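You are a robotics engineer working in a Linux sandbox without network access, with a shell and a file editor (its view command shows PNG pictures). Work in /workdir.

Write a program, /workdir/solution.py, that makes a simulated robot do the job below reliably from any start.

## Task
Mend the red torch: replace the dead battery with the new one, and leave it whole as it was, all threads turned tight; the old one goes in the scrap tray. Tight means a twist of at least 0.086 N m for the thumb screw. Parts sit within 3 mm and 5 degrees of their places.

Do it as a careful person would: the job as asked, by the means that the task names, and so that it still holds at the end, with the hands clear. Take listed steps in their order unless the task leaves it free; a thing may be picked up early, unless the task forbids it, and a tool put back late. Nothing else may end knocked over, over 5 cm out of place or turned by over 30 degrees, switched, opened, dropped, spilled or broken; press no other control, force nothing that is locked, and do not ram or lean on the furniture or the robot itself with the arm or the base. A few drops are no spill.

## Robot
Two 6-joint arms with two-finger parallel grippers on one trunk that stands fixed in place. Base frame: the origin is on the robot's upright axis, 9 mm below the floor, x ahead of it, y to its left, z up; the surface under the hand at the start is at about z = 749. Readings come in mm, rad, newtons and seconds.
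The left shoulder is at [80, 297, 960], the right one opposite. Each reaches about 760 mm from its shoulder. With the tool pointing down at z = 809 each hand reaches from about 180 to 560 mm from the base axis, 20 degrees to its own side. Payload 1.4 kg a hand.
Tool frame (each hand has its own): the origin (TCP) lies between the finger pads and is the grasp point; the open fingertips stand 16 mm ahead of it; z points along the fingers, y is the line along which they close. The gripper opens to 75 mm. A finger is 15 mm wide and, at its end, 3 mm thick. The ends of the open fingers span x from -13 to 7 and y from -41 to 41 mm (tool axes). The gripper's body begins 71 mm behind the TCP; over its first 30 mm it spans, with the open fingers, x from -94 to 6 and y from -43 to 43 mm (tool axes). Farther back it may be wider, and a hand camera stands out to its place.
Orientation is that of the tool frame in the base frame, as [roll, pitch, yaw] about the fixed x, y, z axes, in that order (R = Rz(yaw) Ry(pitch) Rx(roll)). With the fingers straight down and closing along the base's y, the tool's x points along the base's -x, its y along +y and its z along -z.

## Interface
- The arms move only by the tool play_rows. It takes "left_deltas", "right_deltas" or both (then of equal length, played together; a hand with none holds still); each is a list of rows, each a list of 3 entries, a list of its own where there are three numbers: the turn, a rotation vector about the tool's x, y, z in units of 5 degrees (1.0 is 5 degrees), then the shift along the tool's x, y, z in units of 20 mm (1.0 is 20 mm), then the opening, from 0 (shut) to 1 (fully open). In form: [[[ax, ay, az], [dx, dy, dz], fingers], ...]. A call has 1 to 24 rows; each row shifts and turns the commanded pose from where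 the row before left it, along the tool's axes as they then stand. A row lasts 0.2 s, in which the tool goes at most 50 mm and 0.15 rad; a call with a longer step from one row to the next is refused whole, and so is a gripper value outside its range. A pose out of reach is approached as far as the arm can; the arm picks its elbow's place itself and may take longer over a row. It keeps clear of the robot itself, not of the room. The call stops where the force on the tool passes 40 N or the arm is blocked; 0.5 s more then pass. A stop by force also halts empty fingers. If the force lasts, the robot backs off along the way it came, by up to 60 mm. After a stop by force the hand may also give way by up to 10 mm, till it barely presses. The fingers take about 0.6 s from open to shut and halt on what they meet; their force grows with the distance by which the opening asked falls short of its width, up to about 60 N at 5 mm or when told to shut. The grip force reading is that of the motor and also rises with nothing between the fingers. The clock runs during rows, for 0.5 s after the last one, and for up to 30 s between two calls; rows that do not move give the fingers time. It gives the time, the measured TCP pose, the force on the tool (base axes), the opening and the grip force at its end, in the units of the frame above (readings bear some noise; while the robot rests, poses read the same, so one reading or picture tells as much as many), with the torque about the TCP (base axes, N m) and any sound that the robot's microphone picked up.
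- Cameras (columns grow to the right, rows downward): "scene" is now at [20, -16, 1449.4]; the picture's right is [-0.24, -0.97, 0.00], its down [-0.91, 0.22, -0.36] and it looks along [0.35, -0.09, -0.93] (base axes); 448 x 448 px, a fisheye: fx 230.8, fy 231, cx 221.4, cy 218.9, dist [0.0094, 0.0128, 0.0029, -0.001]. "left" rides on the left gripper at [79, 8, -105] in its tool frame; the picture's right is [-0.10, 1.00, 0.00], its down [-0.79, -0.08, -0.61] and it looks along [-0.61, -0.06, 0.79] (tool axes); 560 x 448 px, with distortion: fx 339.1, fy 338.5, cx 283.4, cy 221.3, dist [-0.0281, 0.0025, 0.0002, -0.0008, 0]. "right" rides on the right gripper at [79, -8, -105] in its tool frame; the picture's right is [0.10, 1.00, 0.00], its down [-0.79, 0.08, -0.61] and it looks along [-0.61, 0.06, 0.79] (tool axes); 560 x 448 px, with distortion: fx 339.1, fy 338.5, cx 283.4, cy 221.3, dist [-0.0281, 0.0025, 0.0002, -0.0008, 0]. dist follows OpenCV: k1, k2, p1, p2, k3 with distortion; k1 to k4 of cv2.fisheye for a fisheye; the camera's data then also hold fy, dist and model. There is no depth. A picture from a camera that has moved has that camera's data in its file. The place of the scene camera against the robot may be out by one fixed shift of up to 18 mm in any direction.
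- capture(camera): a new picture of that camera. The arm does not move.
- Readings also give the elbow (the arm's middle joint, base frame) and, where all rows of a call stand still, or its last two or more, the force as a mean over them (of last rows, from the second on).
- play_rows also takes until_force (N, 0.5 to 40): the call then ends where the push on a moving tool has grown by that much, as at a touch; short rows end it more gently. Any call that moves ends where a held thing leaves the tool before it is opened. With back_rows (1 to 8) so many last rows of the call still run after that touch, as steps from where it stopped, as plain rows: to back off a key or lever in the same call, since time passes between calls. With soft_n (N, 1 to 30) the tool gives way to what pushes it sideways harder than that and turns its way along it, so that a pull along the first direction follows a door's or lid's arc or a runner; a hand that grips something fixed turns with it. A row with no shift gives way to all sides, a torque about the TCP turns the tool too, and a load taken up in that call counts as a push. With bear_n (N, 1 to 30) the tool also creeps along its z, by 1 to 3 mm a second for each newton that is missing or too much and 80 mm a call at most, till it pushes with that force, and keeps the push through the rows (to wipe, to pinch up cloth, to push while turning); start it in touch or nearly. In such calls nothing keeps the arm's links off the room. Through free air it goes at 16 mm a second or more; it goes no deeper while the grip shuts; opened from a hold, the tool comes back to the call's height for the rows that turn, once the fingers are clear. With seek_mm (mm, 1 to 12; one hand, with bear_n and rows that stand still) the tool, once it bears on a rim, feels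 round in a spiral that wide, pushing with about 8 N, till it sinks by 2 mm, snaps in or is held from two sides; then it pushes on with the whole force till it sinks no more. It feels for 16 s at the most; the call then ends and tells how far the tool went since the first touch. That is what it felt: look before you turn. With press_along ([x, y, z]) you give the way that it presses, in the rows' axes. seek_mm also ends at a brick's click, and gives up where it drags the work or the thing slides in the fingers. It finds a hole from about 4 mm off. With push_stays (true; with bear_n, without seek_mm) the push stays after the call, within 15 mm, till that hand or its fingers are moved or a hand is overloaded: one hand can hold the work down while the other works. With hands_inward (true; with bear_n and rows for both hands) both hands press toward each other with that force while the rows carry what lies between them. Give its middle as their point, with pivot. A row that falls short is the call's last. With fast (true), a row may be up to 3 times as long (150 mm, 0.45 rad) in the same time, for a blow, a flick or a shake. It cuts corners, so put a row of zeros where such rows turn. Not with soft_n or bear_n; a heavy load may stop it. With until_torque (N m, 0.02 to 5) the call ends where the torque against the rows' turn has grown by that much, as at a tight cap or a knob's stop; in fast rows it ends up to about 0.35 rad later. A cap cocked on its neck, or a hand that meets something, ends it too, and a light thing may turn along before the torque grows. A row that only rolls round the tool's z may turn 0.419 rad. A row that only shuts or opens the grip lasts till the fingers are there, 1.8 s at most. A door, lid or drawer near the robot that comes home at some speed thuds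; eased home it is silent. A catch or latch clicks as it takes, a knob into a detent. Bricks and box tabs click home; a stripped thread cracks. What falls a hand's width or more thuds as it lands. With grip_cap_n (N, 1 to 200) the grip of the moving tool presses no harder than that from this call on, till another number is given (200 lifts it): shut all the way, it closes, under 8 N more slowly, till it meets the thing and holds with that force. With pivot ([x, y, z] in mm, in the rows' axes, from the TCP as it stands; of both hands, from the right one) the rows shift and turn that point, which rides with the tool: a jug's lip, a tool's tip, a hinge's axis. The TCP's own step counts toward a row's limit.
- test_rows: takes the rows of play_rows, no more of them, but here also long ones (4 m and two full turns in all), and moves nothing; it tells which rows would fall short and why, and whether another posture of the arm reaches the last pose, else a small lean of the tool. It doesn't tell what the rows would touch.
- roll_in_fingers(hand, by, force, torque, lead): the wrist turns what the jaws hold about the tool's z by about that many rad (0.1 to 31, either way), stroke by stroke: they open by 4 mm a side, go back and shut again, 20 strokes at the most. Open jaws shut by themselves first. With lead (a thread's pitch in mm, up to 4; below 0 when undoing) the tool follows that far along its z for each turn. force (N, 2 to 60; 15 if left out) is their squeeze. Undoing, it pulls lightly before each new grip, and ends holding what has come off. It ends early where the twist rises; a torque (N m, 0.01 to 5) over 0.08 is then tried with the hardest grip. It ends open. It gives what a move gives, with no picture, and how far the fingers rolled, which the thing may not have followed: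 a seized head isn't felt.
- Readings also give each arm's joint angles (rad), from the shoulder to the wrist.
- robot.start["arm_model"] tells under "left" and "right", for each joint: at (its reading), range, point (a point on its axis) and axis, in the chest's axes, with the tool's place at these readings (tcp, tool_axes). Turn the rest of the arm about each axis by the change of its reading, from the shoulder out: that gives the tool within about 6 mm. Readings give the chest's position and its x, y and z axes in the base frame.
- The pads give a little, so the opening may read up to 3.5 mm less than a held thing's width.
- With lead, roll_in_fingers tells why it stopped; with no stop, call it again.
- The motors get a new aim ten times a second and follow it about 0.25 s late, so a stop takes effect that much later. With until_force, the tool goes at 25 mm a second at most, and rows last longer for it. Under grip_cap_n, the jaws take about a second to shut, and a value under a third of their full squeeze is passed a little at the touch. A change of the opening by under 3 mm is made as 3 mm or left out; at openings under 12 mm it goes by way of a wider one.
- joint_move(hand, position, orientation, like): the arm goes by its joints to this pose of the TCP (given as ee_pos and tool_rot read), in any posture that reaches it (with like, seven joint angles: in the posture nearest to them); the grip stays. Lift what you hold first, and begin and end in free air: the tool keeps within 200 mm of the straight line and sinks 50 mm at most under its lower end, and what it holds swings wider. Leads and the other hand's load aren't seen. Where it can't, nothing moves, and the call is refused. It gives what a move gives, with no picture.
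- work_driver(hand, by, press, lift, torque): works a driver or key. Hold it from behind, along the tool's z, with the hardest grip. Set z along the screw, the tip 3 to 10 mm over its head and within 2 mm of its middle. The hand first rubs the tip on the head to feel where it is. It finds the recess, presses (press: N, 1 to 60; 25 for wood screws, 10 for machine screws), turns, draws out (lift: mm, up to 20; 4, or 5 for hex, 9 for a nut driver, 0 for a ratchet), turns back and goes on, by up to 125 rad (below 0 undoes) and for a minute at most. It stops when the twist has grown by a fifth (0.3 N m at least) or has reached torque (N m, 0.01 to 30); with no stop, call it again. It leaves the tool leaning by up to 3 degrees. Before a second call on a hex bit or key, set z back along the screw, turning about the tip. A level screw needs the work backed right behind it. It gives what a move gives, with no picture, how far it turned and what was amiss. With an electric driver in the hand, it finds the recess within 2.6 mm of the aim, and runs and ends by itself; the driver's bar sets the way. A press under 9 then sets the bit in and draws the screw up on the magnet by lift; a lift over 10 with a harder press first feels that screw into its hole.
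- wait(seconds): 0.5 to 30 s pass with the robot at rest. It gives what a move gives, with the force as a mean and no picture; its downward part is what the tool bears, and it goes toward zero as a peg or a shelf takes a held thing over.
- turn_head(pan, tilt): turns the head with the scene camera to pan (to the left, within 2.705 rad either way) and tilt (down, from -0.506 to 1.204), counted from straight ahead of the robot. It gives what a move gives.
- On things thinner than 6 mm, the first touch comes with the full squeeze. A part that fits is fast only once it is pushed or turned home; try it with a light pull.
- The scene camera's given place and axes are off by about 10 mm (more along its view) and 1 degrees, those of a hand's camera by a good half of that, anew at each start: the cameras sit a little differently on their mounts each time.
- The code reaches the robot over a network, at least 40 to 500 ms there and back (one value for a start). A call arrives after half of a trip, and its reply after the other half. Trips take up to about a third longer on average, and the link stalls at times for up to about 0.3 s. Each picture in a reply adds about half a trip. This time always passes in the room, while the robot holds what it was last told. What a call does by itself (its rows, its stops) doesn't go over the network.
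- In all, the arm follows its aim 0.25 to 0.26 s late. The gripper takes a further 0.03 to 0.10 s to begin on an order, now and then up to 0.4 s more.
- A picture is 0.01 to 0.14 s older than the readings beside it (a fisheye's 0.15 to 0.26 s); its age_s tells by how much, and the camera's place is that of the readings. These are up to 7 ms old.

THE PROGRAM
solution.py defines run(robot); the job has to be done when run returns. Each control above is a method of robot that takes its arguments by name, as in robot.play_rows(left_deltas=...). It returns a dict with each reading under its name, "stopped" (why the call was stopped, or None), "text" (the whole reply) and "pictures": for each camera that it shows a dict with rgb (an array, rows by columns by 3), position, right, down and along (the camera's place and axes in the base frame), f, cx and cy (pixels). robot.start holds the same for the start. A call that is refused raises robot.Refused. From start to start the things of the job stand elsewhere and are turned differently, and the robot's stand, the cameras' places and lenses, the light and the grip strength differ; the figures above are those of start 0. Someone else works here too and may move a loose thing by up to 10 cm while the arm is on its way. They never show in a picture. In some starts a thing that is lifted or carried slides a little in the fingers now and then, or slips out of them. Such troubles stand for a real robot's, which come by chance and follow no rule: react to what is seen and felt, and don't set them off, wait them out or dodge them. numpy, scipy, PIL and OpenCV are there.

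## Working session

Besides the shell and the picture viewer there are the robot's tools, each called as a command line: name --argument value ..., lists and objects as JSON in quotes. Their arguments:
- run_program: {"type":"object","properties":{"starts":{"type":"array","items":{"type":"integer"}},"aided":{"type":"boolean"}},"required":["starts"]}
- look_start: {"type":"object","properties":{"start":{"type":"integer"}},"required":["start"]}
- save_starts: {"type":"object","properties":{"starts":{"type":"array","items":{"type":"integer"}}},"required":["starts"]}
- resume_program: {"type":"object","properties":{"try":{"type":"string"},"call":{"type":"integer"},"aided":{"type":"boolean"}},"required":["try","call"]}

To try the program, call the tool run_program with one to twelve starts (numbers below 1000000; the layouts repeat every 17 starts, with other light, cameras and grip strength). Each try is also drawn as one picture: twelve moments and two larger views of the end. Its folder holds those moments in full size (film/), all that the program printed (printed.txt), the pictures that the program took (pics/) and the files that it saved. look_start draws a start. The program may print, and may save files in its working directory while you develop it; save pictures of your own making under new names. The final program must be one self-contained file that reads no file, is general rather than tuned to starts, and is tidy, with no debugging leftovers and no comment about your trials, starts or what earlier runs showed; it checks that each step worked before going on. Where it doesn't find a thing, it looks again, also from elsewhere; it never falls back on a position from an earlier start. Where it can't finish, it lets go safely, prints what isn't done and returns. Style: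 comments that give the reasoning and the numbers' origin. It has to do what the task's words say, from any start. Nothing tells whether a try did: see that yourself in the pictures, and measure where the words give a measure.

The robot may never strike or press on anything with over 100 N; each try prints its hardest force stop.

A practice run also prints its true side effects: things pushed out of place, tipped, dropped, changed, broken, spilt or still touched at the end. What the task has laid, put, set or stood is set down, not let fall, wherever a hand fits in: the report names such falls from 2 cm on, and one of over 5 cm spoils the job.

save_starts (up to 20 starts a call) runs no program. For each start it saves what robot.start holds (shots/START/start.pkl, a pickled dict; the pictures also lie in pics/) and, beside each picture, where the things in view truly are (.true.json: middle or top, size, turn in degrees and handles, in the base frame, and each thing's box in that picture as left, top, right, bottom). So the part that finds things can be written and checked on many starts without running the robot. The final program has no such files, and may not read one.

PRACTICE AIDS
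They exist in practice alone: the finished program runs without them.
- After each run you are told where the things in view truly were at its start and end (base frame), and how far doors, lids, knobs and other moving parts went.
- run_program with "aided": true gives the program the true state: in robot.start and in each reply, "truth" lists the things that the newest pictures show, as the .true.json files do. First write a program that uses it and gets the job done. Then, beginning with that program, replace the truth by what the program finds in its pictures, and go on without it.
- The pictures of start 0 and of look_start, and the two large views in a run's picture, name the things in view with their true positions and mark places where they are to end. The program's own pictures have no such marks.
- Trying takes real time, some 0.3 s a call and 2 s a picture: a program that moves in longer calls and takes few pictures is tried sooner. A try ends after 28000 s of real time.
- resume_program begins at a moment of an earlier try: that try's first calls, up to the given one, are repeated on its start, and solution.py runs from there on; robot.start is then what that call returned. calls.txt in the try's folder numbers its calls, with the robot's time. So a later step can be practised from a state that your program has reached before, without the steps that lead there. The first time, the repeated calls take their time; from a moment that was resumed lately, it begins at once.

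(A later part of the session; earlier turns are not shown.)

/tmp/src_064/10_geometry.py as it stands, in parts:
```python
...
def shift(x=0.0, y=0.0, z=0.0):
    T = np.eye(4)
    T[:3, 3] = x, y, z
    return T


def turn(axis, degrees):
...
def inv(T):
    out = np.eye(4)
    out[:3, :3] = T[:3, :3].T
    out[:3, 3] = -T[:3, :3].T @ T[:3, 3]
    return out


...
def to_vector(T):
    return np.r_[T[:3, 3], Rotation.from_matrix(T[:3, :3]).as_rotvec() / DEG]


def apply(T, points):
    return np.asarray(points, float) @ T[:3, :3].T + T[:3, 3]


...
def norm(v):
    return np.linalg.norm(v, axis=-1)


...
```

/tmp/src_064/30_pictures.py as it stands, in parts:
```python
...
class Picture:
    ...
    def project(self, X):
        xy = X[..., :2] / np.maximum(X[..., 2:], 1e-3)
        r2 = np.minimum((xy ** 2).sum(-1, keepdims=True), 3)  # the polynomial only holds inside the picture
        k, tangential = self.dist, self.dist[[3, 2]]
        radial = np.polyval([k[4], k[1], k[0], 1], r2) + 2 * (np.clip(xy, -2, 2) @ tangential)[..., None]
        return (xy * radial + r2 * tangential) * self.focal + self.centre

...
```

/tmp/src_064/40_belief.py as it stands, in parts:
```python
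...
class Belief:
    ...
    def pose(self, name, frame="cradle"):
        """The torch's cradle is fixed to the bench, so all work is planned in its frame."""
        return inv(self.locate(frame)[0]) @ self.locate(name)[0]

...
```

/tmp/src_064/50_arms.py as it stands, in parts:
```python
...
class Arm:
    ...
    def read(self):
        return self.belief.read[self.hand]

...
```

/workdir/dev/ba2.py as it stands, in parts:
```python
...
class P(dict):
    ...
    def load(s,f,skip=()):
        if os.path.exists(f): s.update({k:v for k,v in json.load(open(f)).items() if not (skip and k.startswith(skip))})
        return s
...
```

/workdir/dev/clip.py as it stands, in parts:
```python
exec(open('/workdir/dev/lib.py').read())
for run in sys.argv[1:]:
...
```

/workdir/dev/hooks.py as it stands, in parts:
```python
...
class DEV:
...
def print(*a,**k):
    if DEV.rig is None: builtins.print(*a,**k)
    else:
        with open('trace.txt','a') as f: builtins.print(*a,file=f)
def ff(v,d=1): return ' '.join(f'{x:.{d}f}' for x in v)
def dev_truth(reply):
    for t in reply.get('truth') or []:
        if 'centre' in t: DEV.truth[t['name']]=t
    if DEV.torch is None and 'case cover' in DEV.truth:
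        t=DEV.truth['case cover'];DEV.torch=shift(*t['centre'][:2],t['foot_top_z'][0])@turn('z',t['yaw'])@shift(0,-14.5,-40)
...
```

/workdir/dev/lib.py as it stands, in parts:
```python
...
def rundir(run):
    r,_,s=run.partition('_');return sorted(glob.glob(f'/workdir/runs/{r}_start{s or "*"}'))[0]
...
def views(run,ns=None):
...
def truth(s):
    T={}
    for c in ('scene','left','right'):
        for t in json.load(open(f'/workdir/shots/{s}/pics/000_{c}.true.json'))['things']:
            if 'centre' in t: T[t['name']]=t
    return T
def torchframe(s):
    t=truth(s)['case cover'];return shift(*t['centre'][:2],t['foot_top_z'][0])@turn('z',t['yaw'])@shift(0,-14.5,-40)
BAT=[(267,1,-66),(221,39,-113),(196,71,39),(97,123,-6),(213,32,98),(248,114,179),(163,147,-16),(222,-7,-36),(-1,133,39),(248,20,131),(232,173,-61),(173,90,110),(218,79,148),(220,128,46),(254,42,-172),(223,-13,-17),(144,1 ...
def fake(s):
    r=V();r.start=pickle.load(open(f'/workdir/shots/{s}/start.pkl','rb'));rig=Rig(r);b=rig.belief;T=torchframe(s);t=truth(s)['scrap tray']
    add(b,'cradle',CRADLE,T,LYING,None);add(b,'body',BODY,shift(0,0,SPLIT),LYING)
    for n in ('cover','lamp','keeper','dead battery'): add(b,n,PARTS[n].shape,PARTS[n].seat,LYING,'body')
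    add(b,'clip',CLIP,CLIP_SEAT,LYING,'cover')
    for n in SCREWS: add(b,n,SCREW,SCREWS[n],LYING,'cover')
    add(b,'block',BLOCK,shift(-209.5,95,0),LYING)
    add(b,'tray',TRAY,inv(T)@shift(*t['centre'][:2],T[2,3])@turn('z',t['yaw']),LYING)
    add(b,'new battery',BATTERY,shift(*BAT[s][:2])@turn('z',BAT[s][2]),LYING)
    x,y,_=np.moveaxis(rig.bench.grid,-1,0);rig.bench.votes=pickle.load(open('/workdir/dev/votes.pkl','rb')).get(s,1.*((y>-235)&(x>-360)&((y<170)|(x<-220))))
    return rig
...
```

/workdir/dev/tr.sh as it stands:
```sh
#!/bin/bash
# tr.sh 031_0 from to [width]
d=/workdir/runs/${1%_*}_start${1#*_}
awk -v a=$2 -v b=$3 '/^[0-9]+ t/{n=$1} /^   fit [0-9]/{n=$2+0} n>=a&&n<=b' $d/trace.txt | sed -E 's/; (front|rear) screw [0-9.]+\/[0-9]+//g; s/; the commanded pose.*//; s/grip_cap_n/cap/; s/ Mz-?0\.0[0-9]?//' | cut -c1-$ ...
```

```bash
cd /workdir && cat src/40* src/80*; cat dev/t.sh; python3 - <<'E'
import json
for s in (170,171,177):
    for t in json.load(open(f'/workdir/shots/{s}/pics/000_scene.true.json'))['things']:
        if 'leaf' in t['name'] or 'mail' in t['name']: print(s,t)
E
```

```text
# ---------------------------------------------------------------------------------------------
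# What the robot believes: one Kalman filter over its own errors and the poses of the things
# ---------------------------------------------------------------------------------------------

def adjoint(T):
    """Carries a small motion (mm, degrees) from the frame T to the frame that T is given in."""
    A = np.zeros((6, 6))
    A[:3, :3] = A[3:, 3:] = T[:3, :3]
    A[:3, 3:] = np.cross(T[:3, 3], T[:3, :3].T).T * DEG
    return A


def spread(mm, degrees):
    return np.r_[np.broadcast_to(mm, 3), np.broadcast_to(degrees, 3)].astype(float)


class Belief:
    """A tree of frames with one joint covariance. A hand's frame hangs on its arm, whose true
    joint angles are the read ones plus an offset, a sag under the hand's weight and a trim that
    shifts the tool. Every picture therefore also calibrates the arm that took it."""

    PLAY = spread(0.6, 0.18)  # what that arm model leaves over: backlash and reading noise

    def __init__(self):
        self.value, self.parent, self.index, self.shape = {}, {}, {}, {}
        self.cov = np.zeros((0, 0))
        self.read, self.opening, self.load = {}, {}, dict.fromkeys(SIDE, 0.0)
        self.put("cradle", np.eye(4), spread(0, 0))
        for hand in SIDE:
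            self.put(hand + " offsets", np.zeros(6), [0.7, 0.7, 0.8, 3.2, 3, 3])
            self.put(hand + " sag", np.array([0, 0.05, 0.2, 0.65, 1, 0]), [0, 0.08, 0.1, 0.2, 0.6, 0])
            self.put(hand + " trim", np.array([4.0, 0, 3, 0, 0, 0]), spread(6, 0))
            self.put(hand, np.eye(4), self.PLAY)
            self.put(hand + " camera", camera_mount(hand), spread([3.5, 3.5, 6], 0.35), hand)
            # The trim about cancels the offsets where the tool points down straight ahead.
            tie, trim = np.eye(len(self.cov)), self.index[hand + " trim"].start
            tie[trim:trim + 3, self.index[hand + " offsets"]] = -jacobian(hand, [0, 15, 100, 65, 90, 0])[:3]
            self.cov = tie @ self.cov @ tie.T

    def put(self, name, value, sigma, parent=None):
        """Forgets all about a frame and starts it anew."""
        if name not in self.index:
            self.index[name] = slice(len(self.cov), len(self.cov) + 6)
            self.cov = np.pad(self.cov, (0, 6))
        self.value[name], self.parent[name] = value, parent
        self.cov[self.index[name]] = self.cov[:, self.index[name]] = 0
        self.loosen(name, sigma)

    def loosen(self, name, sigma, about=np.eye(4)):
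        """Makes a frame less certain, along and round the axes of 'about', which is given in it."""
        i = self.index[name]
        self.cov[i, i] += adjoint(about) @ np.diag(np.square(sigma) + 1e-6) @ adjoint(about).T

    def attach(self, name, parent, sigma):
        self.put(name, self.pose(name, parent), sigma, parent)

    def take_reading(self, hand, T, opening):
        step = to_vector(inv(self.read.get(hand, T)) @ T)
        way = norm(step[:3]) + 3 * norm(step[3:])
        if way > 0.05:
            # The play found at one place holds less the farther the hand goes from there.
            kept, i = 0.85 * np.exp(-way / 120), self.index[hand]
            self.value[hand] = from_vector(kept * to_vector(self.value[hand]))
            self.cov[i] *= kept
            self.cov[:, i] *= kept
            self.loosen(hand, self.PLAY * np.sqrt(1 - kept ** 2))
        self.read[hand], self.opening[hand] = T, opening

    def burden(self, hand, q):
        """The joints' torques from the hand's weight, some 13 N just below the wrist, and its load."""
        return -13 * torques(hand, q, WRIST + 35 * UP)[:, 2] - self.load[hand] * torques(hand, q, TIP * UP)[:, 2]

    def misreading(self, hand, q):
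        """True less read joint angles, and how that changes with the filter's state."""
        trim = np.linalg.solve(jacobian(hand, q), np.diag([1.0, 1, 1, 0, 0, 0]))
        error, J = trim @ self.value[hand + " trim"], np.zeros((6, len(self.cov)))
        # Toward full stretch the trim fades, as it moves no joint by more than 10 degrees.
        k = np.abs(error).argmax()
        if abs(error[k]) > 10:
            fade = 10 / abs(error[k])
            error, trim = fade * error, fade * (trim - np.outer(error / error[k], trim[k]))
        J[:, self.index[hand + " trim"]] = trim
        for term, slope in ((" offsets", np.eye(6)), (" sag", np.diag(self.burden(hand, q)))):
            error += slope @ self.value[hand + term]
            J[:, self.index[hand + term]] = slope
        return error, J

    def arm(self, hand):
        """Where the tool is by its reading, before play, and the Jacobian of that."""
        q = inverse(hand, self.read[hand], 1)[0]
        error, J = self.misreading(hand, q)
        T, points, axes = forward(hand, q + error)
        return T @ inv(forward(hand, q)[0]) @ self.read[hand], np.c_[np.cross(points, axes) * DEG, axes].T @ J

    def locate(self, name):
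        """A frame's pose in the base frame, and how it moves there with the filter's state."""
        if name is None:
            return np.eye(4), np.zeros((6, len(self.cov)))
        T, J = self.arm(name) if name in SIDE else self.locate(self.parent[name])
        T = T @ self.value[name]
        J[:, self.index[name]] = adjoint(T)
        return T, J

    def pose(self, name, frame="cradle"):
        """The torch's cradle is fixed to the bench, so all work is planned in its frame."""
        return inv(self.locate(frame)[0]) @ self.locate(name)[0]

    def relative(self, name, frame):
        """The pose in another frame, and its Jacobian in the thing's own axes."""
        (T, J), (F, JF) = self.locate(name), self.locate(frame)
        return inv(F) @ T, adjoint(inv(T)) @ (J - JF)

    def sigma(self, name, frame):
        J = self.relative(name, frame)[1]
        return np.sqrt(np.diag(J @ self.cov @ J.T))

    def rides_on(self, name, carriers):
        return name is not None and (name in carriers or self.rides_on(self.parent[name], carriers))

    def skin(self, name, frame):
        """Points on a thing and on all that rides on it."""
        return np.vstack([apply(self.pose(other, frame), shape.skin)
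                          for other, shape in self.shape.items() if self.rides_on(other, [name])])

    def scene(self, view, without=()):
        """The hands and the things, but for those named, each with its pose seen from 'view'."""
        shapes = {**self.shape, **{hand: gripper(hand, round(self.opening[hand]), False) for hand in SIDE}}
        return [(shape, inv(view) @ self.pose(name)) for name, shape in shapes.items() if name not in without]

    def fit(self, picture, names, enough=0.45, shapes=None, near=None):
        """Fits the named things to a picture, from the poses 'near' if given. Returns the share
        of their edges that it shows, and learns from it only if that is enough."""
        shapes = shapes or [self.shape[name] for name in names]
        poses, jacobians = zip(*(self.relative(name, picture.camera) for name in names))
        # Only the things' poses before the camera are searched. The rest of the state follows
        # by its correlation with them.
        J = np.vstack(jacobians)
        root = np.linalg.cholesky(J @ self.cov @ J.T + 1e-6 * np.eye(len(J)))

        def whitened(goals):
            rest = [to_vector(inv(self.pose(name, picture.camera)) @ T) for name, T in zip(names, goals)]
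            return np.linalg.solve(root.T @ root + 0.01 * np.eye(len(J)), root.T @ np.concatenate(rest))

        match = Match(picture, shapes, poses, root, self.scene(self.pose(picture.camera), names), near and whitened(near))
        share = match.share * (ramp(match.filling(), 0.3, 0.6) if len(names) == 1 and match.share else 1)
        dev_fit(self, picture, names, match, root @ match.z, share, enough)  #DEV
        if share >= enough:
            gain = np.linalg.solve(root, J @ self.cov).T
            self.cov = self.cov - gain @ (np.eye(len(J)) - np.linalg.inv(match.information)) @ gain.T
            self.cov = (self.cov + self.cov.T) / 2
            self.correct(gain @ match.z)
            # A large correction is not quite linear: a second step lands on the fitted poses.
            self.correct(gain @ whitened(match.poses))
        return share

    def refit(self, picture, name, guesses, sigma, about=np.eye(4), enough=0.5):
        """Fits a thing from several guesses at its pose in its parent's frame, and keeps the best."""
        parent, old = self.parent[name], (self.value[name], self.cov.copy())

        def share(guess, enough=np.inf):
            self.put(name, guess, spread(0.1, 0.1), parent)
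            self.loosen(name, sigma, about)
            return self.fit(picture, [name], enough)

        if share(max(guesses, key=share), enough) >= enough:
            return True
        self.value[name], self.cov = old
        return False

    def correct(self, step):
        for name, i in self.index.items():
            old = self.value[name]
            self.value[name] = old + step[i] if old.ndim == 1 else old @ from_vector(step[i])


def try_pose(picture, shape, T, doubt, others):
    """Matches a shape from a first guess T, which has the spread 'doubt'. Returns a score and the pose."""
    match = Match(picture, [shape], [T], np.diag(doubt), others)
    T = match.poses[0]
    # A few edges fit anywhere, so a shape that is mostly hidden counts for less.
    whole = len(Edges(picture, shape, T, [(shape, T)]))
    shown = picture.shows(picture.project(apply(T, shape.skin))).mean() * match.count / (whole + 1)
    return match.share * ramp(match.filling(), 0.45, 0.8) * ramp(shown, 0.1, 0.6), T


def detect(picture, view, shape, region, others, doubt, count):
    """Scores and poses before the camera of a shape that lies on a plane."""
    return [try_pose(picture, shape, view @ T, doubt, others)
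            for T in likely_places(picture, view, shape, region, others, count)]


def ranked(matches):
    return sorted(matches, key=lambda match: -match[0])
# ---------------------------------------------------------------------------------------------
# The thumb screws
# ---------------------------------------------------------------------------------------------

class Knob:
    """Turns a thumb screw with the fingertips, in strokes as long as the wrist allows, and carries
    it between the torch and the block."""

    PITCH = 0.7  # M4
    HEAD = 41  # the middle of the head over the screw's tip

    def __init__(self, rig, name):
        self.belief, self.name = rig.belief, name
        choices = []
        for self.arm, self.lean in itertools.product([arm for arm in rig.arms if arm.held] or rig.arms, (0, 15, 24, 32, 40)):
            sweep, at_block = (np.ptp(self.span(frame)) for frame in ("body", "block"))
            choices.append((min(sweep, 2 * at_block) - self.lean, self.arm, self.lean))
        merit, self.arm, self.lean = max(choices, key=lambda choice: choice[0])
        if merit < 20:
            raise Trouble(f"no hand can work the {name}")
        self.low, self.high = self.span("body")
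        self.screw, self.yaw = rig.belief.pose(name), None
        dev_say(name, self.arm.hand, self.lean, self.low, self.high)  #DEV

    def seat(self, frame):
        return (SOCKETS if frame == "block" else SCREWS)[self.name]

    @property
    def height(self):
        return (self.screw - self.belief.pose("body") @ SCREWS[self.name])[2, 3]

    def tool(self, screw, yaw, height=0.0):
        """The pads on the head of a screw at that pose. A lean brings the wrist, which stands
        beside the fingers' line, over the screw and so saves reach."""
        return shift(*apply(screw, (self.HEAD + height) * UP)) @ pointing(yaw, self.lean) @ inv(PADS)

    def span(self, frame):
        """The least and the greatest yaw of the hand at the screw's place in the torch or the block."""
        screw = self.belief.pose(frame) @ self.seat(frame)
        yaws = bearing(screw[:3, 3] - self.arm.shoulder) + np.arange(-116, 117, 4.0)
        room = self.arm.room(np.array([[self.tool(screw, yaw, height) for yaw in yaws] for height in (0, 50)])).min(0)
        barred = np.flatnonzero(np.r_[True, room < 7, True])
        k = np.diff(barred).argmax()
        return yaws[[barred[k], max(barred[k], barred[k + 1] - 2)]]

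    def look(self):
        belief, name = self.belief, self.name
        jolted(belief)
        picture = see(self.arm)
        belief.loosen(name, spread([0.1, 0.1, 1], 0.3))
        if belief.fit(picture, [name], 0.3) < 0.3:
            raise Trouble(f"the {name} isn't where it was")
        self.screw = belief.pose(name)

    def grip(self, yaw, squeeze):
        """Takes the head with the hand at that yaw, coming from afar or from the last stroke's end."""
        arm = self.arm
        if self.yaw is None:
            go(arm, self.tool(self.screw, yaw, 25), 40)
            self.look()
            arm.move(self.tool(self.screw, yaw, 2), 15)
        else:
            self.release()
            arm.drive([(self.tool(self.screw, a), 0 * UP, 34) for a in self.yaws(yaw)], fast=True)
        self.look()
        self.yaw = yaw
        arm.settle(self.tool(self.screw, yaw), 1, 3)
        grasp = self.tool(np.eye(4), yaw - yaw_of(self.screw))
        take_hold(Move(arm, grasp, grasp, None, PARTS[self.name], 34), self.name, squeeze)

    def yaws(self, end):
        return np.linspace(self.yaw, end, int(abs(end - self.yaw) / 23.5) + 2)[1:]

    def release(self):
        """Leaves the screw standing in the cover."""
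        self.arm.held, self.belief.load[self.arm.hand] = None, 0.0
        self.belief.put(self.name, raised(self.seat("body"), self.height), spread([0.3, 0.3, 1], 0.3), "cover")
        self.arm.drive([(self.tool(self.screw, self.yaw), 0 * UP, jaws) for jaws in (None, 34, 34)])

    def turn(self, end, push, **options):
        """One stroke, which follows the thread. A light push keeps the torch from walking."""
        start, yaws = self.yaw, self.yaws(end)
        try:
            self.arm.drive([(self.tool(self.screw, a, (a - start) / 360 * self.PITCH), -push * UP, None) for a in yaws],
                           fast=True, **options)
        finally:
            middle = (start + end) / 2
            self.yaw = middle + wrap(yaw_of(self.arm.pose) + 180 - middle)

    def insert(self, frame, rim):
        """Feeds the held screw into its hole in the cover or the block, and leaves it there."""
        spin = turn("z", self.span(frame).mean() + 180 - yaw_of(inv(self.belief.value[self.name])))
        fitting = Fitting(self.arm, frame, self.seat(frame) @ spin)
        fitting.enter(rim - fitting.seat[2, 3])
        self.arm.press(fitting.tool(-2), 0 * UP)
        dev_say("depth", fitting.height)  #DEV
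        if fitting.height > 12:
            raise Trouble(f"the {self.name} sticks in its hole")
        let_go(self.arm, frame, SEATED)
        self.belief.put(self.name, raised(self.seat(frame), 4 * (frame == "cover")), spread([0.5, 0.5, 1], 1.2), frame)
        self.yaw = None
        self.look()


def remove_screw(rig, name):
    if rig.belief.parent[name] == "block":
        return
    knob = Knob(rig, name)
    arm, sweep = knob.arm, (knob.high - knob.low) / 360
    for turns in np.arange(sweep, 14, sweep):
        knob.grip(knob.low, 50 if turns == sweep else 25)
        if turns < 4.8:  # five turns of the thread are in the body
            knob.turn(knob.high, 2)
            continue
        # A screw that is let go at the thread's end catches again, so it is drawn up while turning.
        knob.turn(knob.high - 30, -0.5)
        knob.yaw = knob.high
        arm.press(knob.tool(knob.screw, knob.high, 15), 0 * UP)
        if drawn_out(arm) > 11:
            arm.press(raised(arm.pose, 28), 0 * UP, grip_cap_n=50)
            knob.insert("block", BLOCK_TOP)
            return
        arm.press(knob.tool(knob.screw, knob.high), 0 * UP)
    raise Trouble(f"the {name} doesn't come free")


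def fit_screw(rig, name):
    if rig.belief.parent[name] == "cover":
        return
    knob = Knob(rig, name)
    knob.grip(knob.span("block").mean(), 50)
    knob.arm.press(raised(knob.arm.pose, 42), 0 * UP)
    knob.insert("cover", COVER_TOP)


def tighten_screw(rig, name):
    knob = Knob(rig, name)
    arm = knob.arm
    for _ in np.arange(0, 14, (knob.high - knob.low) / 360):
        knob.grip(knob.high, 30)
        try:
            knob.turn(knob.low, 2.5, until_torque=0.1)
            stopped = False
        except Trouble as trouble:
            if "torque" not in str(trouble):
                raise
            stopped = True
        dev_say("twist", arm.twist, knob.height)  #DEV
        if stopped or arm.twist > 0.08:
            knob.grip(knob.high, 54)
            twists = []
            for _ in range(6):
                knob.turn(knob.yaw - 7, 2.5)
                twists.append(arm.twist)
            dev_say("proof", 100 * np.array(twists).round(2), knob.height)  #DEV
            if np.median(twists[1:]) > 0.14:
                break
    else:
        raise Trouble(f"the {name} doesn't get tight")
    knob.release()
    arm.move(raised(arm.pose, 30))
    knob.look()
    if knob.height > 1.5:
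        raise Trouble(f"the {name} binds before it is down")
#!/bin/bash
/workdir/dev/tr.sh $1 $2 $3 400 | sed -E "s/[(),']//g; s/ t[0-9]+//; s/ +/ /g; s/cradle [0-9.]+\/[0-9]+ (\[[^]]*\]).*/cr \1/; s/ z[0-9.]+//; s/(^| |\[)(-?)0\./\1\2./g" | grep -v 'not in view cradle' | if [ -z "$R" ]; then sed -E "s/ r\[[^]]*\]//"; else cat; fi | cut -c1-${4:-120}
170 {'name': 'leaflet', 'centre': [687.0, 265.0, 866.0], 'size': [420.0, 193.0, 265.0], 'yaw': -57.0, 'tilt': 0, 'foot_top_z': [733.0, 999.0], 'box': [-2, 117, 118, 266]}
170 {'name': 'brown mailer right lid wing', 'centre': [189.0, 505.0, 735.0], 'handles': [[211.0, 493.0, 735.0]], 'moves': 'turns', 'axis': [-0.77, -0.63, 0.0], 'pivot': [173.0, 522.0, 735.0], 'now': 0.0, 'shut_open': [90.0, 0.0], 'box': [48, 340, 63, 352]}
171 {'name': 'leaflet', 'centre': [627.0, 430.0, 864.0], 'size': [420.0, 193.0, 265.0], 'yaw': -44.0, 'tilt': 0, 'foot_top_z': [731.0, 997.0], 'box': [187, 58, 308, 144]}
177 {'name': 'leaflet', 'centre': [616.0, 268.0, 863.0], 'size': [420.0, 193.0, 265.0], 'yaw': -57.0, 'tilt': 0, 'foot_top_z': [730.0, 996.0], 'box': [86, 90, 218, 211]}
```

View /workdir/shots/171/pics/000_scene.png

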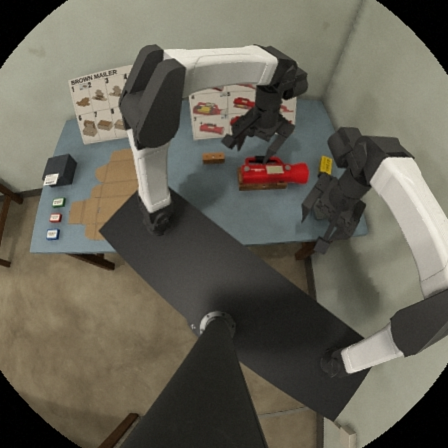

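```bash
cd /workdir && cat dev/hooks.py | head -120; ls dev; ls runs | tail -40
```

```text
# development hooks
import pickle, os, base64, zlib, traceback, time
np.set_printoptions(precision=2, suppress=True, linewidth=200)
class DEV:
    log=[]; n=0; verbose=True; truth={}; snaps={}; draw=True; out='.'; t0=time.time(); torch=None; rig=None
import builtins
def print(*a,**k):
    if DEV.rig is None: builtins.print(*a,**k)
    else:
        with open('trace.txt','a') as f: builtins.print(*a,file=f)
def ff(v,d=1): return ' '.join(f'{x:.{d}f}' for x in v)
def dev_truth(reply):
    for t in reply.get('truth') or []:
        if 'centre' in t: DEV.truth[t['name']]=t
    if DEV.torch is None and 'case cover' in DEV.truth:
        t=DEV.truth['case cover'];DEV.torch=shift(*t['centre'][:2],t['foot_top_z'][0])@turn('z',t['yaw'])@shift(0,-14.5,-40)
def dev_state(b):
    d=dict(b.__dict__);d['shape']={n:[k for k,v in globals().items() if v is s][0] for n,s in b.shape.items()}
    return pickle.dumps(d)
def dev_restore(b,blob):
    d=pickle.loads(blob);d['shape']={n:globals().get(k,SCREW) for n,k in d['shape'].items()};b.__dict__.update(d)
def dev_call(rig,control,k,o):
    DEV.n+=1;dev_truth(o);o=dict(o);o['n']=DEV.n
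    o['pictures']={c:{a:(None if a=='rgb' else v) for a,v in p.items()}|{'key':p['rgb'][200,200:208].tobytes()} for c,p in (o.get('pictures') or {}).items()}
    if control=='capture': o['belief']=zlib.compress(dev_state(rig.belief))
    else: o['arms']={a.hand:(a.command,a.lag,a.pose) for a in rig.arms}
    DEV.log.append((control,k,o))
    if control=='capture' or not DEV.verbose: return
    for h in [h for h in SIDE if h+'_deltas' in k or k.get('hand')==h] or ['left']:
        a=getattr(rig,h);T=a.pose;R=a.base[:3,:3];r=rig.readings
        e=Rotation.from_matrix((T@turn('y',180))[:3,:3]).as_euler('ZYX',degrees=True)*[1,-1,1]
        extra={a:b for a,b in o.items() if not a.startswith(('left','right','chest','head','clock','text','pictures','truth','stopped in','stops so','arms')) and b is not None and a!='n'}
        opt=' '.join(f'{a}={b}' for a,b in k.items() if not a.endswith('deltas') and a!='hand')
        print(f"{DEV.n} t{r['clock']:.0f} {h[0].upper()}{len(k.get(h+'_deltas',[])) or control} {opt} tip[{ff(apply(T,TIP*UP))}] r[{ff(e)}] push[{ff(a.push)}] Mz{r[h+'_moment'][2]} o{r[h+'_opening']} g{r[h+'_grip_force']:.0f}",extra or '')
def dev_spot(name,L):
    if DEV.verbose: print('   spot',name,'; '.join(f'{s:.2f} [{ff(T[:3,3],0)} {yaw_of(T):.0f} l{lean_of(T):.0f}]' for s,T in L[:3]))
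def dev_fit(b,pic,names,m,d,share,enough):
    found,poses,z=m.found,m.poses,m.z
    if enough>1: return
    if m.count<8:
        if DEV.verbose: print("   fit: not in view",names[0])
        return
    if DEV.verbose: print(f"   fit {DEV.n}{pic.camera[0]} {share:.2f}{'' if share>=enough else ' NO'} z{norm(z):.1f}",'; '.join(f"{n} {e.agreement(T):.2f}/{len(e)}"+(f" [{ff(x)}]" if i==0 else '') for i,(n,e,T,x) in enumerate(zip(names,found,poses,d.reshape(-1,6)))))
    if not DEV.draw: return
    s=2
    if not hasattr(pic,'im'): pic.im=cv2.resize(np.clip(255*(np.maximum(pic.rgb[...,::-1],0)/255.)**.8,0,255).astype(np.uint8),None,fx=s,fy=s,interpolation=cv2.INTER_CUBIC);pic.n=DEV.n
    for E,T in zip(found,poses):
        if not len(E): continue
        r,t,_=E.residuals(T,2.);u=(pic.project(apply(T,E.points))+.5)*s-.5
        for a,m,c in zip(u,r,t):
            cv2.circle(pic.im,tuple(np.rint(a*16).astype(int)),16,(255,0,255) if share<enough else (0,255,0) if abs(m)<.6 and c>.12 else (0,255,255) if abs(m)<1.2 and c>.12 else (255,128,0),-1,cv2.LINE_AA,4)
    cv2.imwrite(f'{DEV.out}/fit_{pic.n:04d}.jpg',pic.im[::-1,::-1],[cv2.IMWRITE_JPEG_QUALITY,80])
def dev_save():
    pickle.dump(DEV.log,open('log.pkl','wb'));pickle.dump(DEV.snaps,open('snaps.pkl','wb'))
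def dev_snap(tag=''):
    rig=DEV.rig
    if rig is None: return
    print('== SNAP',DEV.n,tag,f'({time.time()-DEV.t0:.0f} s)')
    if DEV.n in DEV.snaps: return
    DEV.snaps[DEV.n]=zlib.compress(pickle.dumps((dev_state(rig.belief),{h:{k:v for k,v in getattr(rig,h).__dict__.items() if k not in('rig','belief')} for h in SIDE},rig.readings|{'pictures':{}},DEV.torch,rig.bench.__dict__|{'lost':rig.lost})))
def dev_resume(rig,resume):
    st,arms,readings,DEV.torch,rig.bench.__dict__=pickle.loads(zlib.decompress(base64.b64decode(resume[1])));DEV.n=resume[0]
    dev_restore(rig.belief,st);rig.lost=rig.bench.__dict__.pop('lost',set())
    if rig.bench.votes.shape[0]<50: rig.bench.grid=Bench().grid;rig.bench.votes=np.pad(rig.bench.votes,((0,27),(4,0)))
    for a in rig.arms: a.__dict__.update(arms[a.hand]);a.held_width=a.held_width or a.held and PARTS[a.held].width
def dev_say(*a): print('   >',*[ff(x) if isinstance(x,np.ndarray) and x.ndim==1 else ff(to_vector(x)) if isinstance(x,np.ndarray) else round(float(x),2) if isinstance(x,(float,np.floating)) else x for x in a])
def dev_true(*names):
    if DEV.rig is None: return
    for t in DEV.rig.readings.get('truth') or []:
        if 'centre' in t and any(n in t['name'] for n in names):
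            T=inv(DEV.torch)@shift(*t['centre']);print('    true',t['name'],ff(T[:3,3]),'yaw',round(wrap(t.get('yaw',0)-yaw_of(DEV.torch))),'tilt',t.get('tilt'),ff(np.array(t.get('foot_top_z',[0,0]))-DEV.torch[2,3],0))
def dev_trouble(e,tries):
    builtins.print(DEV.n,str(e).split(';')[0][-60:]);print('   > at',' < '.join(f.name for f in traceback.extract_tb(e.__traceback__)[:0:-1]));dev_snap('trouble')
    if tries>=3 and 'left the tool' not in str(e): raise RuntimeError('too many')
def dev_step(what):
    dev_snap(str([s[0] for s in STEPS].index(what)+1)+' '+' '.join(what.split()[2:]))
def run(robot):
    rig=DEV.rig=Rig(robot);DEV.log.append(('start',{},dict(robot.start)))
    try:
        DEV.step=0
        if RESUME and robot.start['clock']>1:
            r=min(RESUME,key=lambda r:sum(norm(np.array(pickle.loads(zlib.decompress(base64.b64decode(r[1])))[2][k])-robot.start[k]) for k in('left_ee_pos','right_ee_pos')))
            dev_resume(rig,r);DEV.step=r[2];dev_snap(f'{DEV.step} resumed')
        dev_truth(robot.start)
        main(rig,rig.belief,rig.left,rig.right)
    except Exception as e: builtins.print("FAILED",repr(e));print(' < '.join(f'{f.name}:{f.lineno}' for f in traceback.extract_tb(e.__traceback__)[::-1]))
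    finally: dev_snap('end');dev_save()
G.pkl
ba.py
ba2.py
build.py
cal.py
cal2.py
cal3.py
clip.py
cmdchk.py
creep.py
det.py
ed.py
f0.py
fit_block.py
fit_grip.py
fit_holes.py
fit_in.py
fit_torch.py
fit_tray.py
gather.py
grid.py
grip.json
hand.py
hand2.py
hooks.py
in.json
ins.py
kin0.py
kin1.py
kin2.py
lag.py
lib.py
lib0.py
lib1.py
list.py
m.png
m2.png
m_left0.png
m_left1.png
m_right0.png
m_right1.png
m_scene0.png
m_scene1.png
models.py
mont.py
ortho.py
ov0.py
park.py
pics.py
q.py
reach.py
replay.py
scr.py
sm.sh
stiff.py
t.py
t.sh
torch.json
tr.sh
tw.py
txt.py
votes.pkl
x.py
x0.py
x_all.py
x_cal.py
x_open.py
054_start6
054_start7
054_start9
055_start8
056_start8
057_start8
058_start10
058_start11
058_start12
058_start13
058_start2
058_start3
058_start5
058_start6
059_start10
059_start12
059_start2
059_start3
059_start5
059_start6
060_start6
061_start6
062_start12
063_start0
063_start1
063_start10
063_start11
063_start13
063_start14
063_start15
063_start3
064_start104
064_start106
064_start107
064_start109
064_start110
064_start111
064_start114
064_start117
064_start118
```

```bash
cd /workdir && cat > /tmp/lv.py <<'E'
exec(open('/workdir/dev/lib.py').read())
V_=pickle.load(open('/workdir/dev/votes.pkl','rb'))
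tiles=[]
for s in range(17):
    T=torchframe(s);L=[]
    for c in ('scene','left','right'):
        for t in json.load(open(f'/workdir/shots/{s}/pics/000_{c}.true.json'))['things']:
            if t['name']=='leaflet': L.append(t)
    v=V_.get(s,np.zeros((71,75)))
    im=np.full(v.shape+(3,),128,np.uint8);im[v>0]=255;im[v<0]=(60,60,60);im[v<-1]=0
    im=cv2.resize(im,None,fx=4,fy=4,interpolation=0)
    px=lambda p:(int((p[0]+445)*.4),int((p[1]+305)*.4))
    for t in L:
        P=inv(T)@shift(*t['centre'])@turn('z',t['yaw'])
        c=apply(P,[(-210,-96,0),(210,-96,0),(210,96,0),(-210,96,0)])
        cv2.polylines(im,[np.array([px(p) for p in c])],True,(0,0,255),1)
    B=shift(*BAT[s][:2])@turn('z',BAT[s][2]);c=apply(B,[(-45,-22,0),(45,-22,0),(45,22,0),(-45,22,0)]);cv2.polylines(im,[np.array([px(p) for p in c])],True,(0,200,200),1)
    im=im[::-1].copy();cv2.putText(im,str(s),(5,270),0,.7,(255,0,0),2);tiles.append(im)
tiles.append(0*im)
cv2.imwrite('/tmp/lv.png',np.vstack([np.hstack(tiles[k:k+6]) for k in (0,6,12)]))
E
python3 /tmp/lv.py
```

```text
(no output)
```

View /tmp/lv.png

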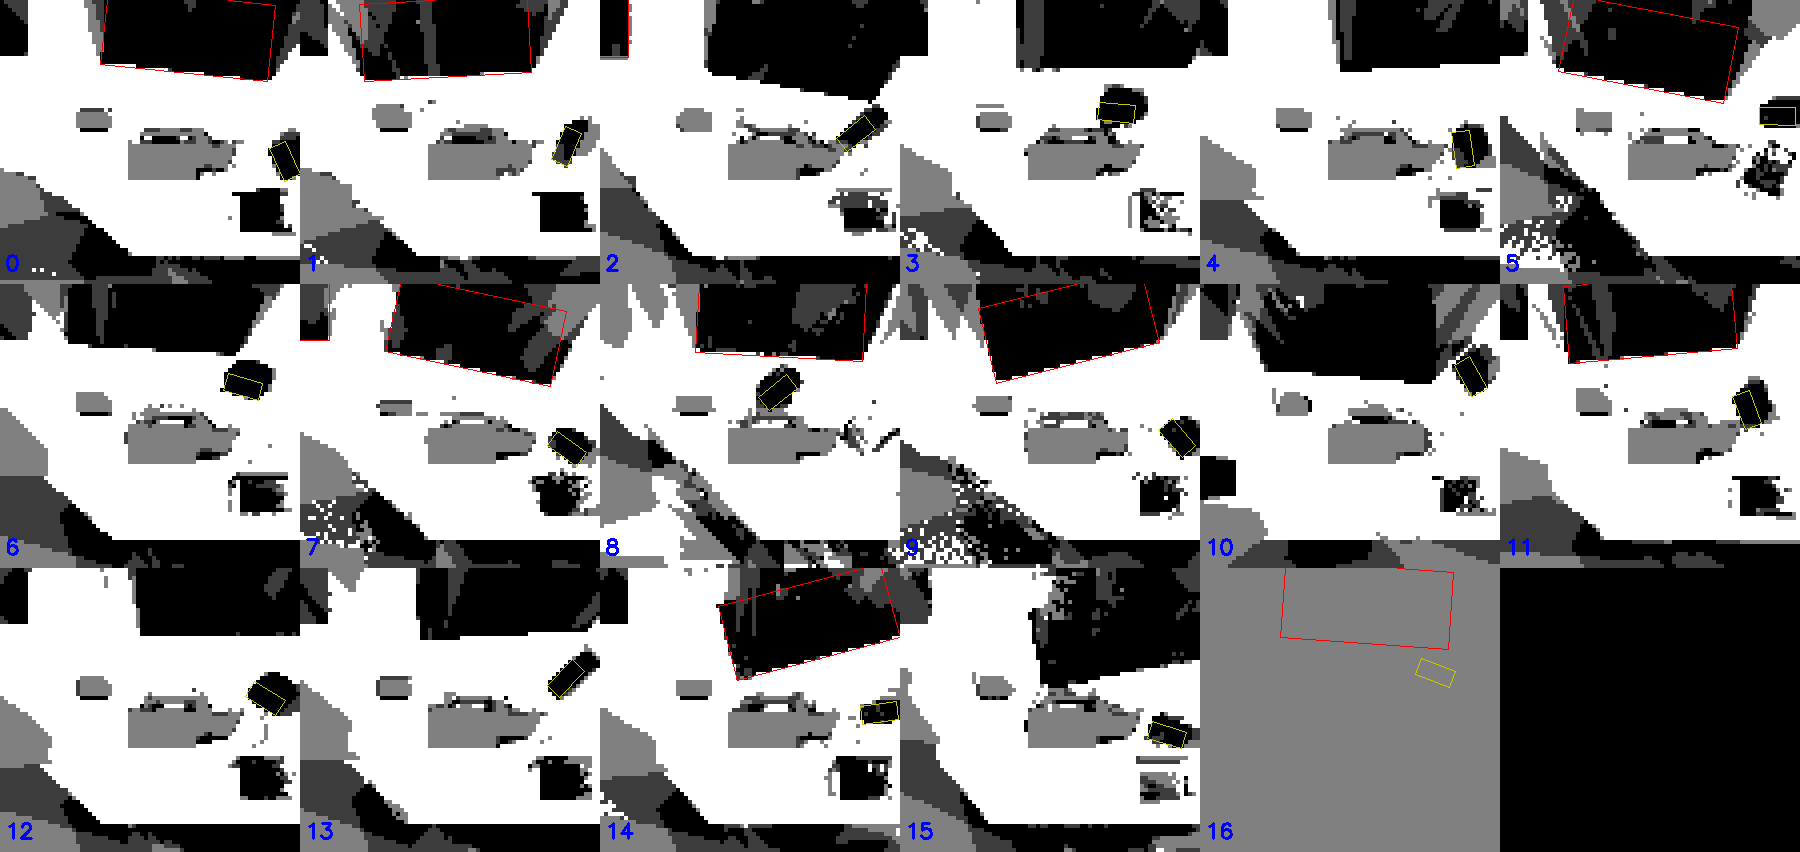

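```bash
cd /workdir && cat > /tmp/lv2.py <<'E'
exec(open('/workdir/dev/lib.py').read())
ims=[]
for run in ('064_117','064_118','064_107'):
    vs=views(run,range(0,26))
    L=pickle.load(open(rundir(run)+'/log.pkl','rb'));DEV.truth={};DEV.torch=None
    for _,_,o in L[:30]: dev_truth(o)
    lf={}
    for _,_,o in L[:40]:
        for t in o.get('truth') or []:
            if 'leaflet' in t['name']: lf[tuple(t['centre'])]=t
    print(run,[(t['name'],ff(to_vector(inv(DEV.torch)@shift(*t['centre'])@turn('z',t['yaw'])))) for t in lf.values()],[v.i for v in vs])
    for v in (vs[4],vs[7],vs[8]):
        im=v.raw[...,::-1].copy();V_=inv(v.b.pose(v.pic.camera))
        for t in lf.values():
            P=inv(DEV.torch)@shift(*t['centre'][:2],DEV.torch[2,3])@turn('z',t['yaw'])
            for back,c in ((96,(0,0,255)),(38,(0,255,0))):
                C=np.array([(-210,-96,0),(210,-96,0),(210,back,265),(-210,back,265),(-210,-96,0)]);X=apply(V_@P,np.linspace(C[:-1],C[1:],30).reshape(-1,3));X=X[X[:,2]>30]
                X=X[norm(X[:,:2])/X[:,2]<1.3]
                for u in v.pic.project(X): cv2.circle(im,tuple(u.astype(int)),1,c,-1)
        ims.append(im)
cv2.imwrite('/tmp/lv2.png',np.vstack([np.hstack(ims[k:k+3]) for k in (0,3,6)]))
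E
python3 /tmp/lv2.py
```

```text
064_117 [('leaflet', '-583.6 353.8 133.0 0.0 0.0 0.0'), ('leaflet', '99.9 234.4 133.0 0.0 0.0 10.0')] [1, 2, 3, 4, 7, 9, 11, 14, 16, 18, 21, 23]
064_118 [('leaflet', '-27.5 312.8 133.0 0.0 0.0 -4.0'), ('leaflet', '-582.9 356.1 133.0 0.0 0.0 0.0')] [1, 2, 3, 4, 7, 9, 11, 14, 16, 18, 21, 24]
064_107 [('leaflet', '-74.5 282.2 133.0 0.0 0.0 -11.0'), ('leaflet', '-586.0 350.4 133.0 0.0 0.0 0.0')] [1, 2, 3, 4, 7, 9, 11, 14, 16, 18, 21, 24]
```

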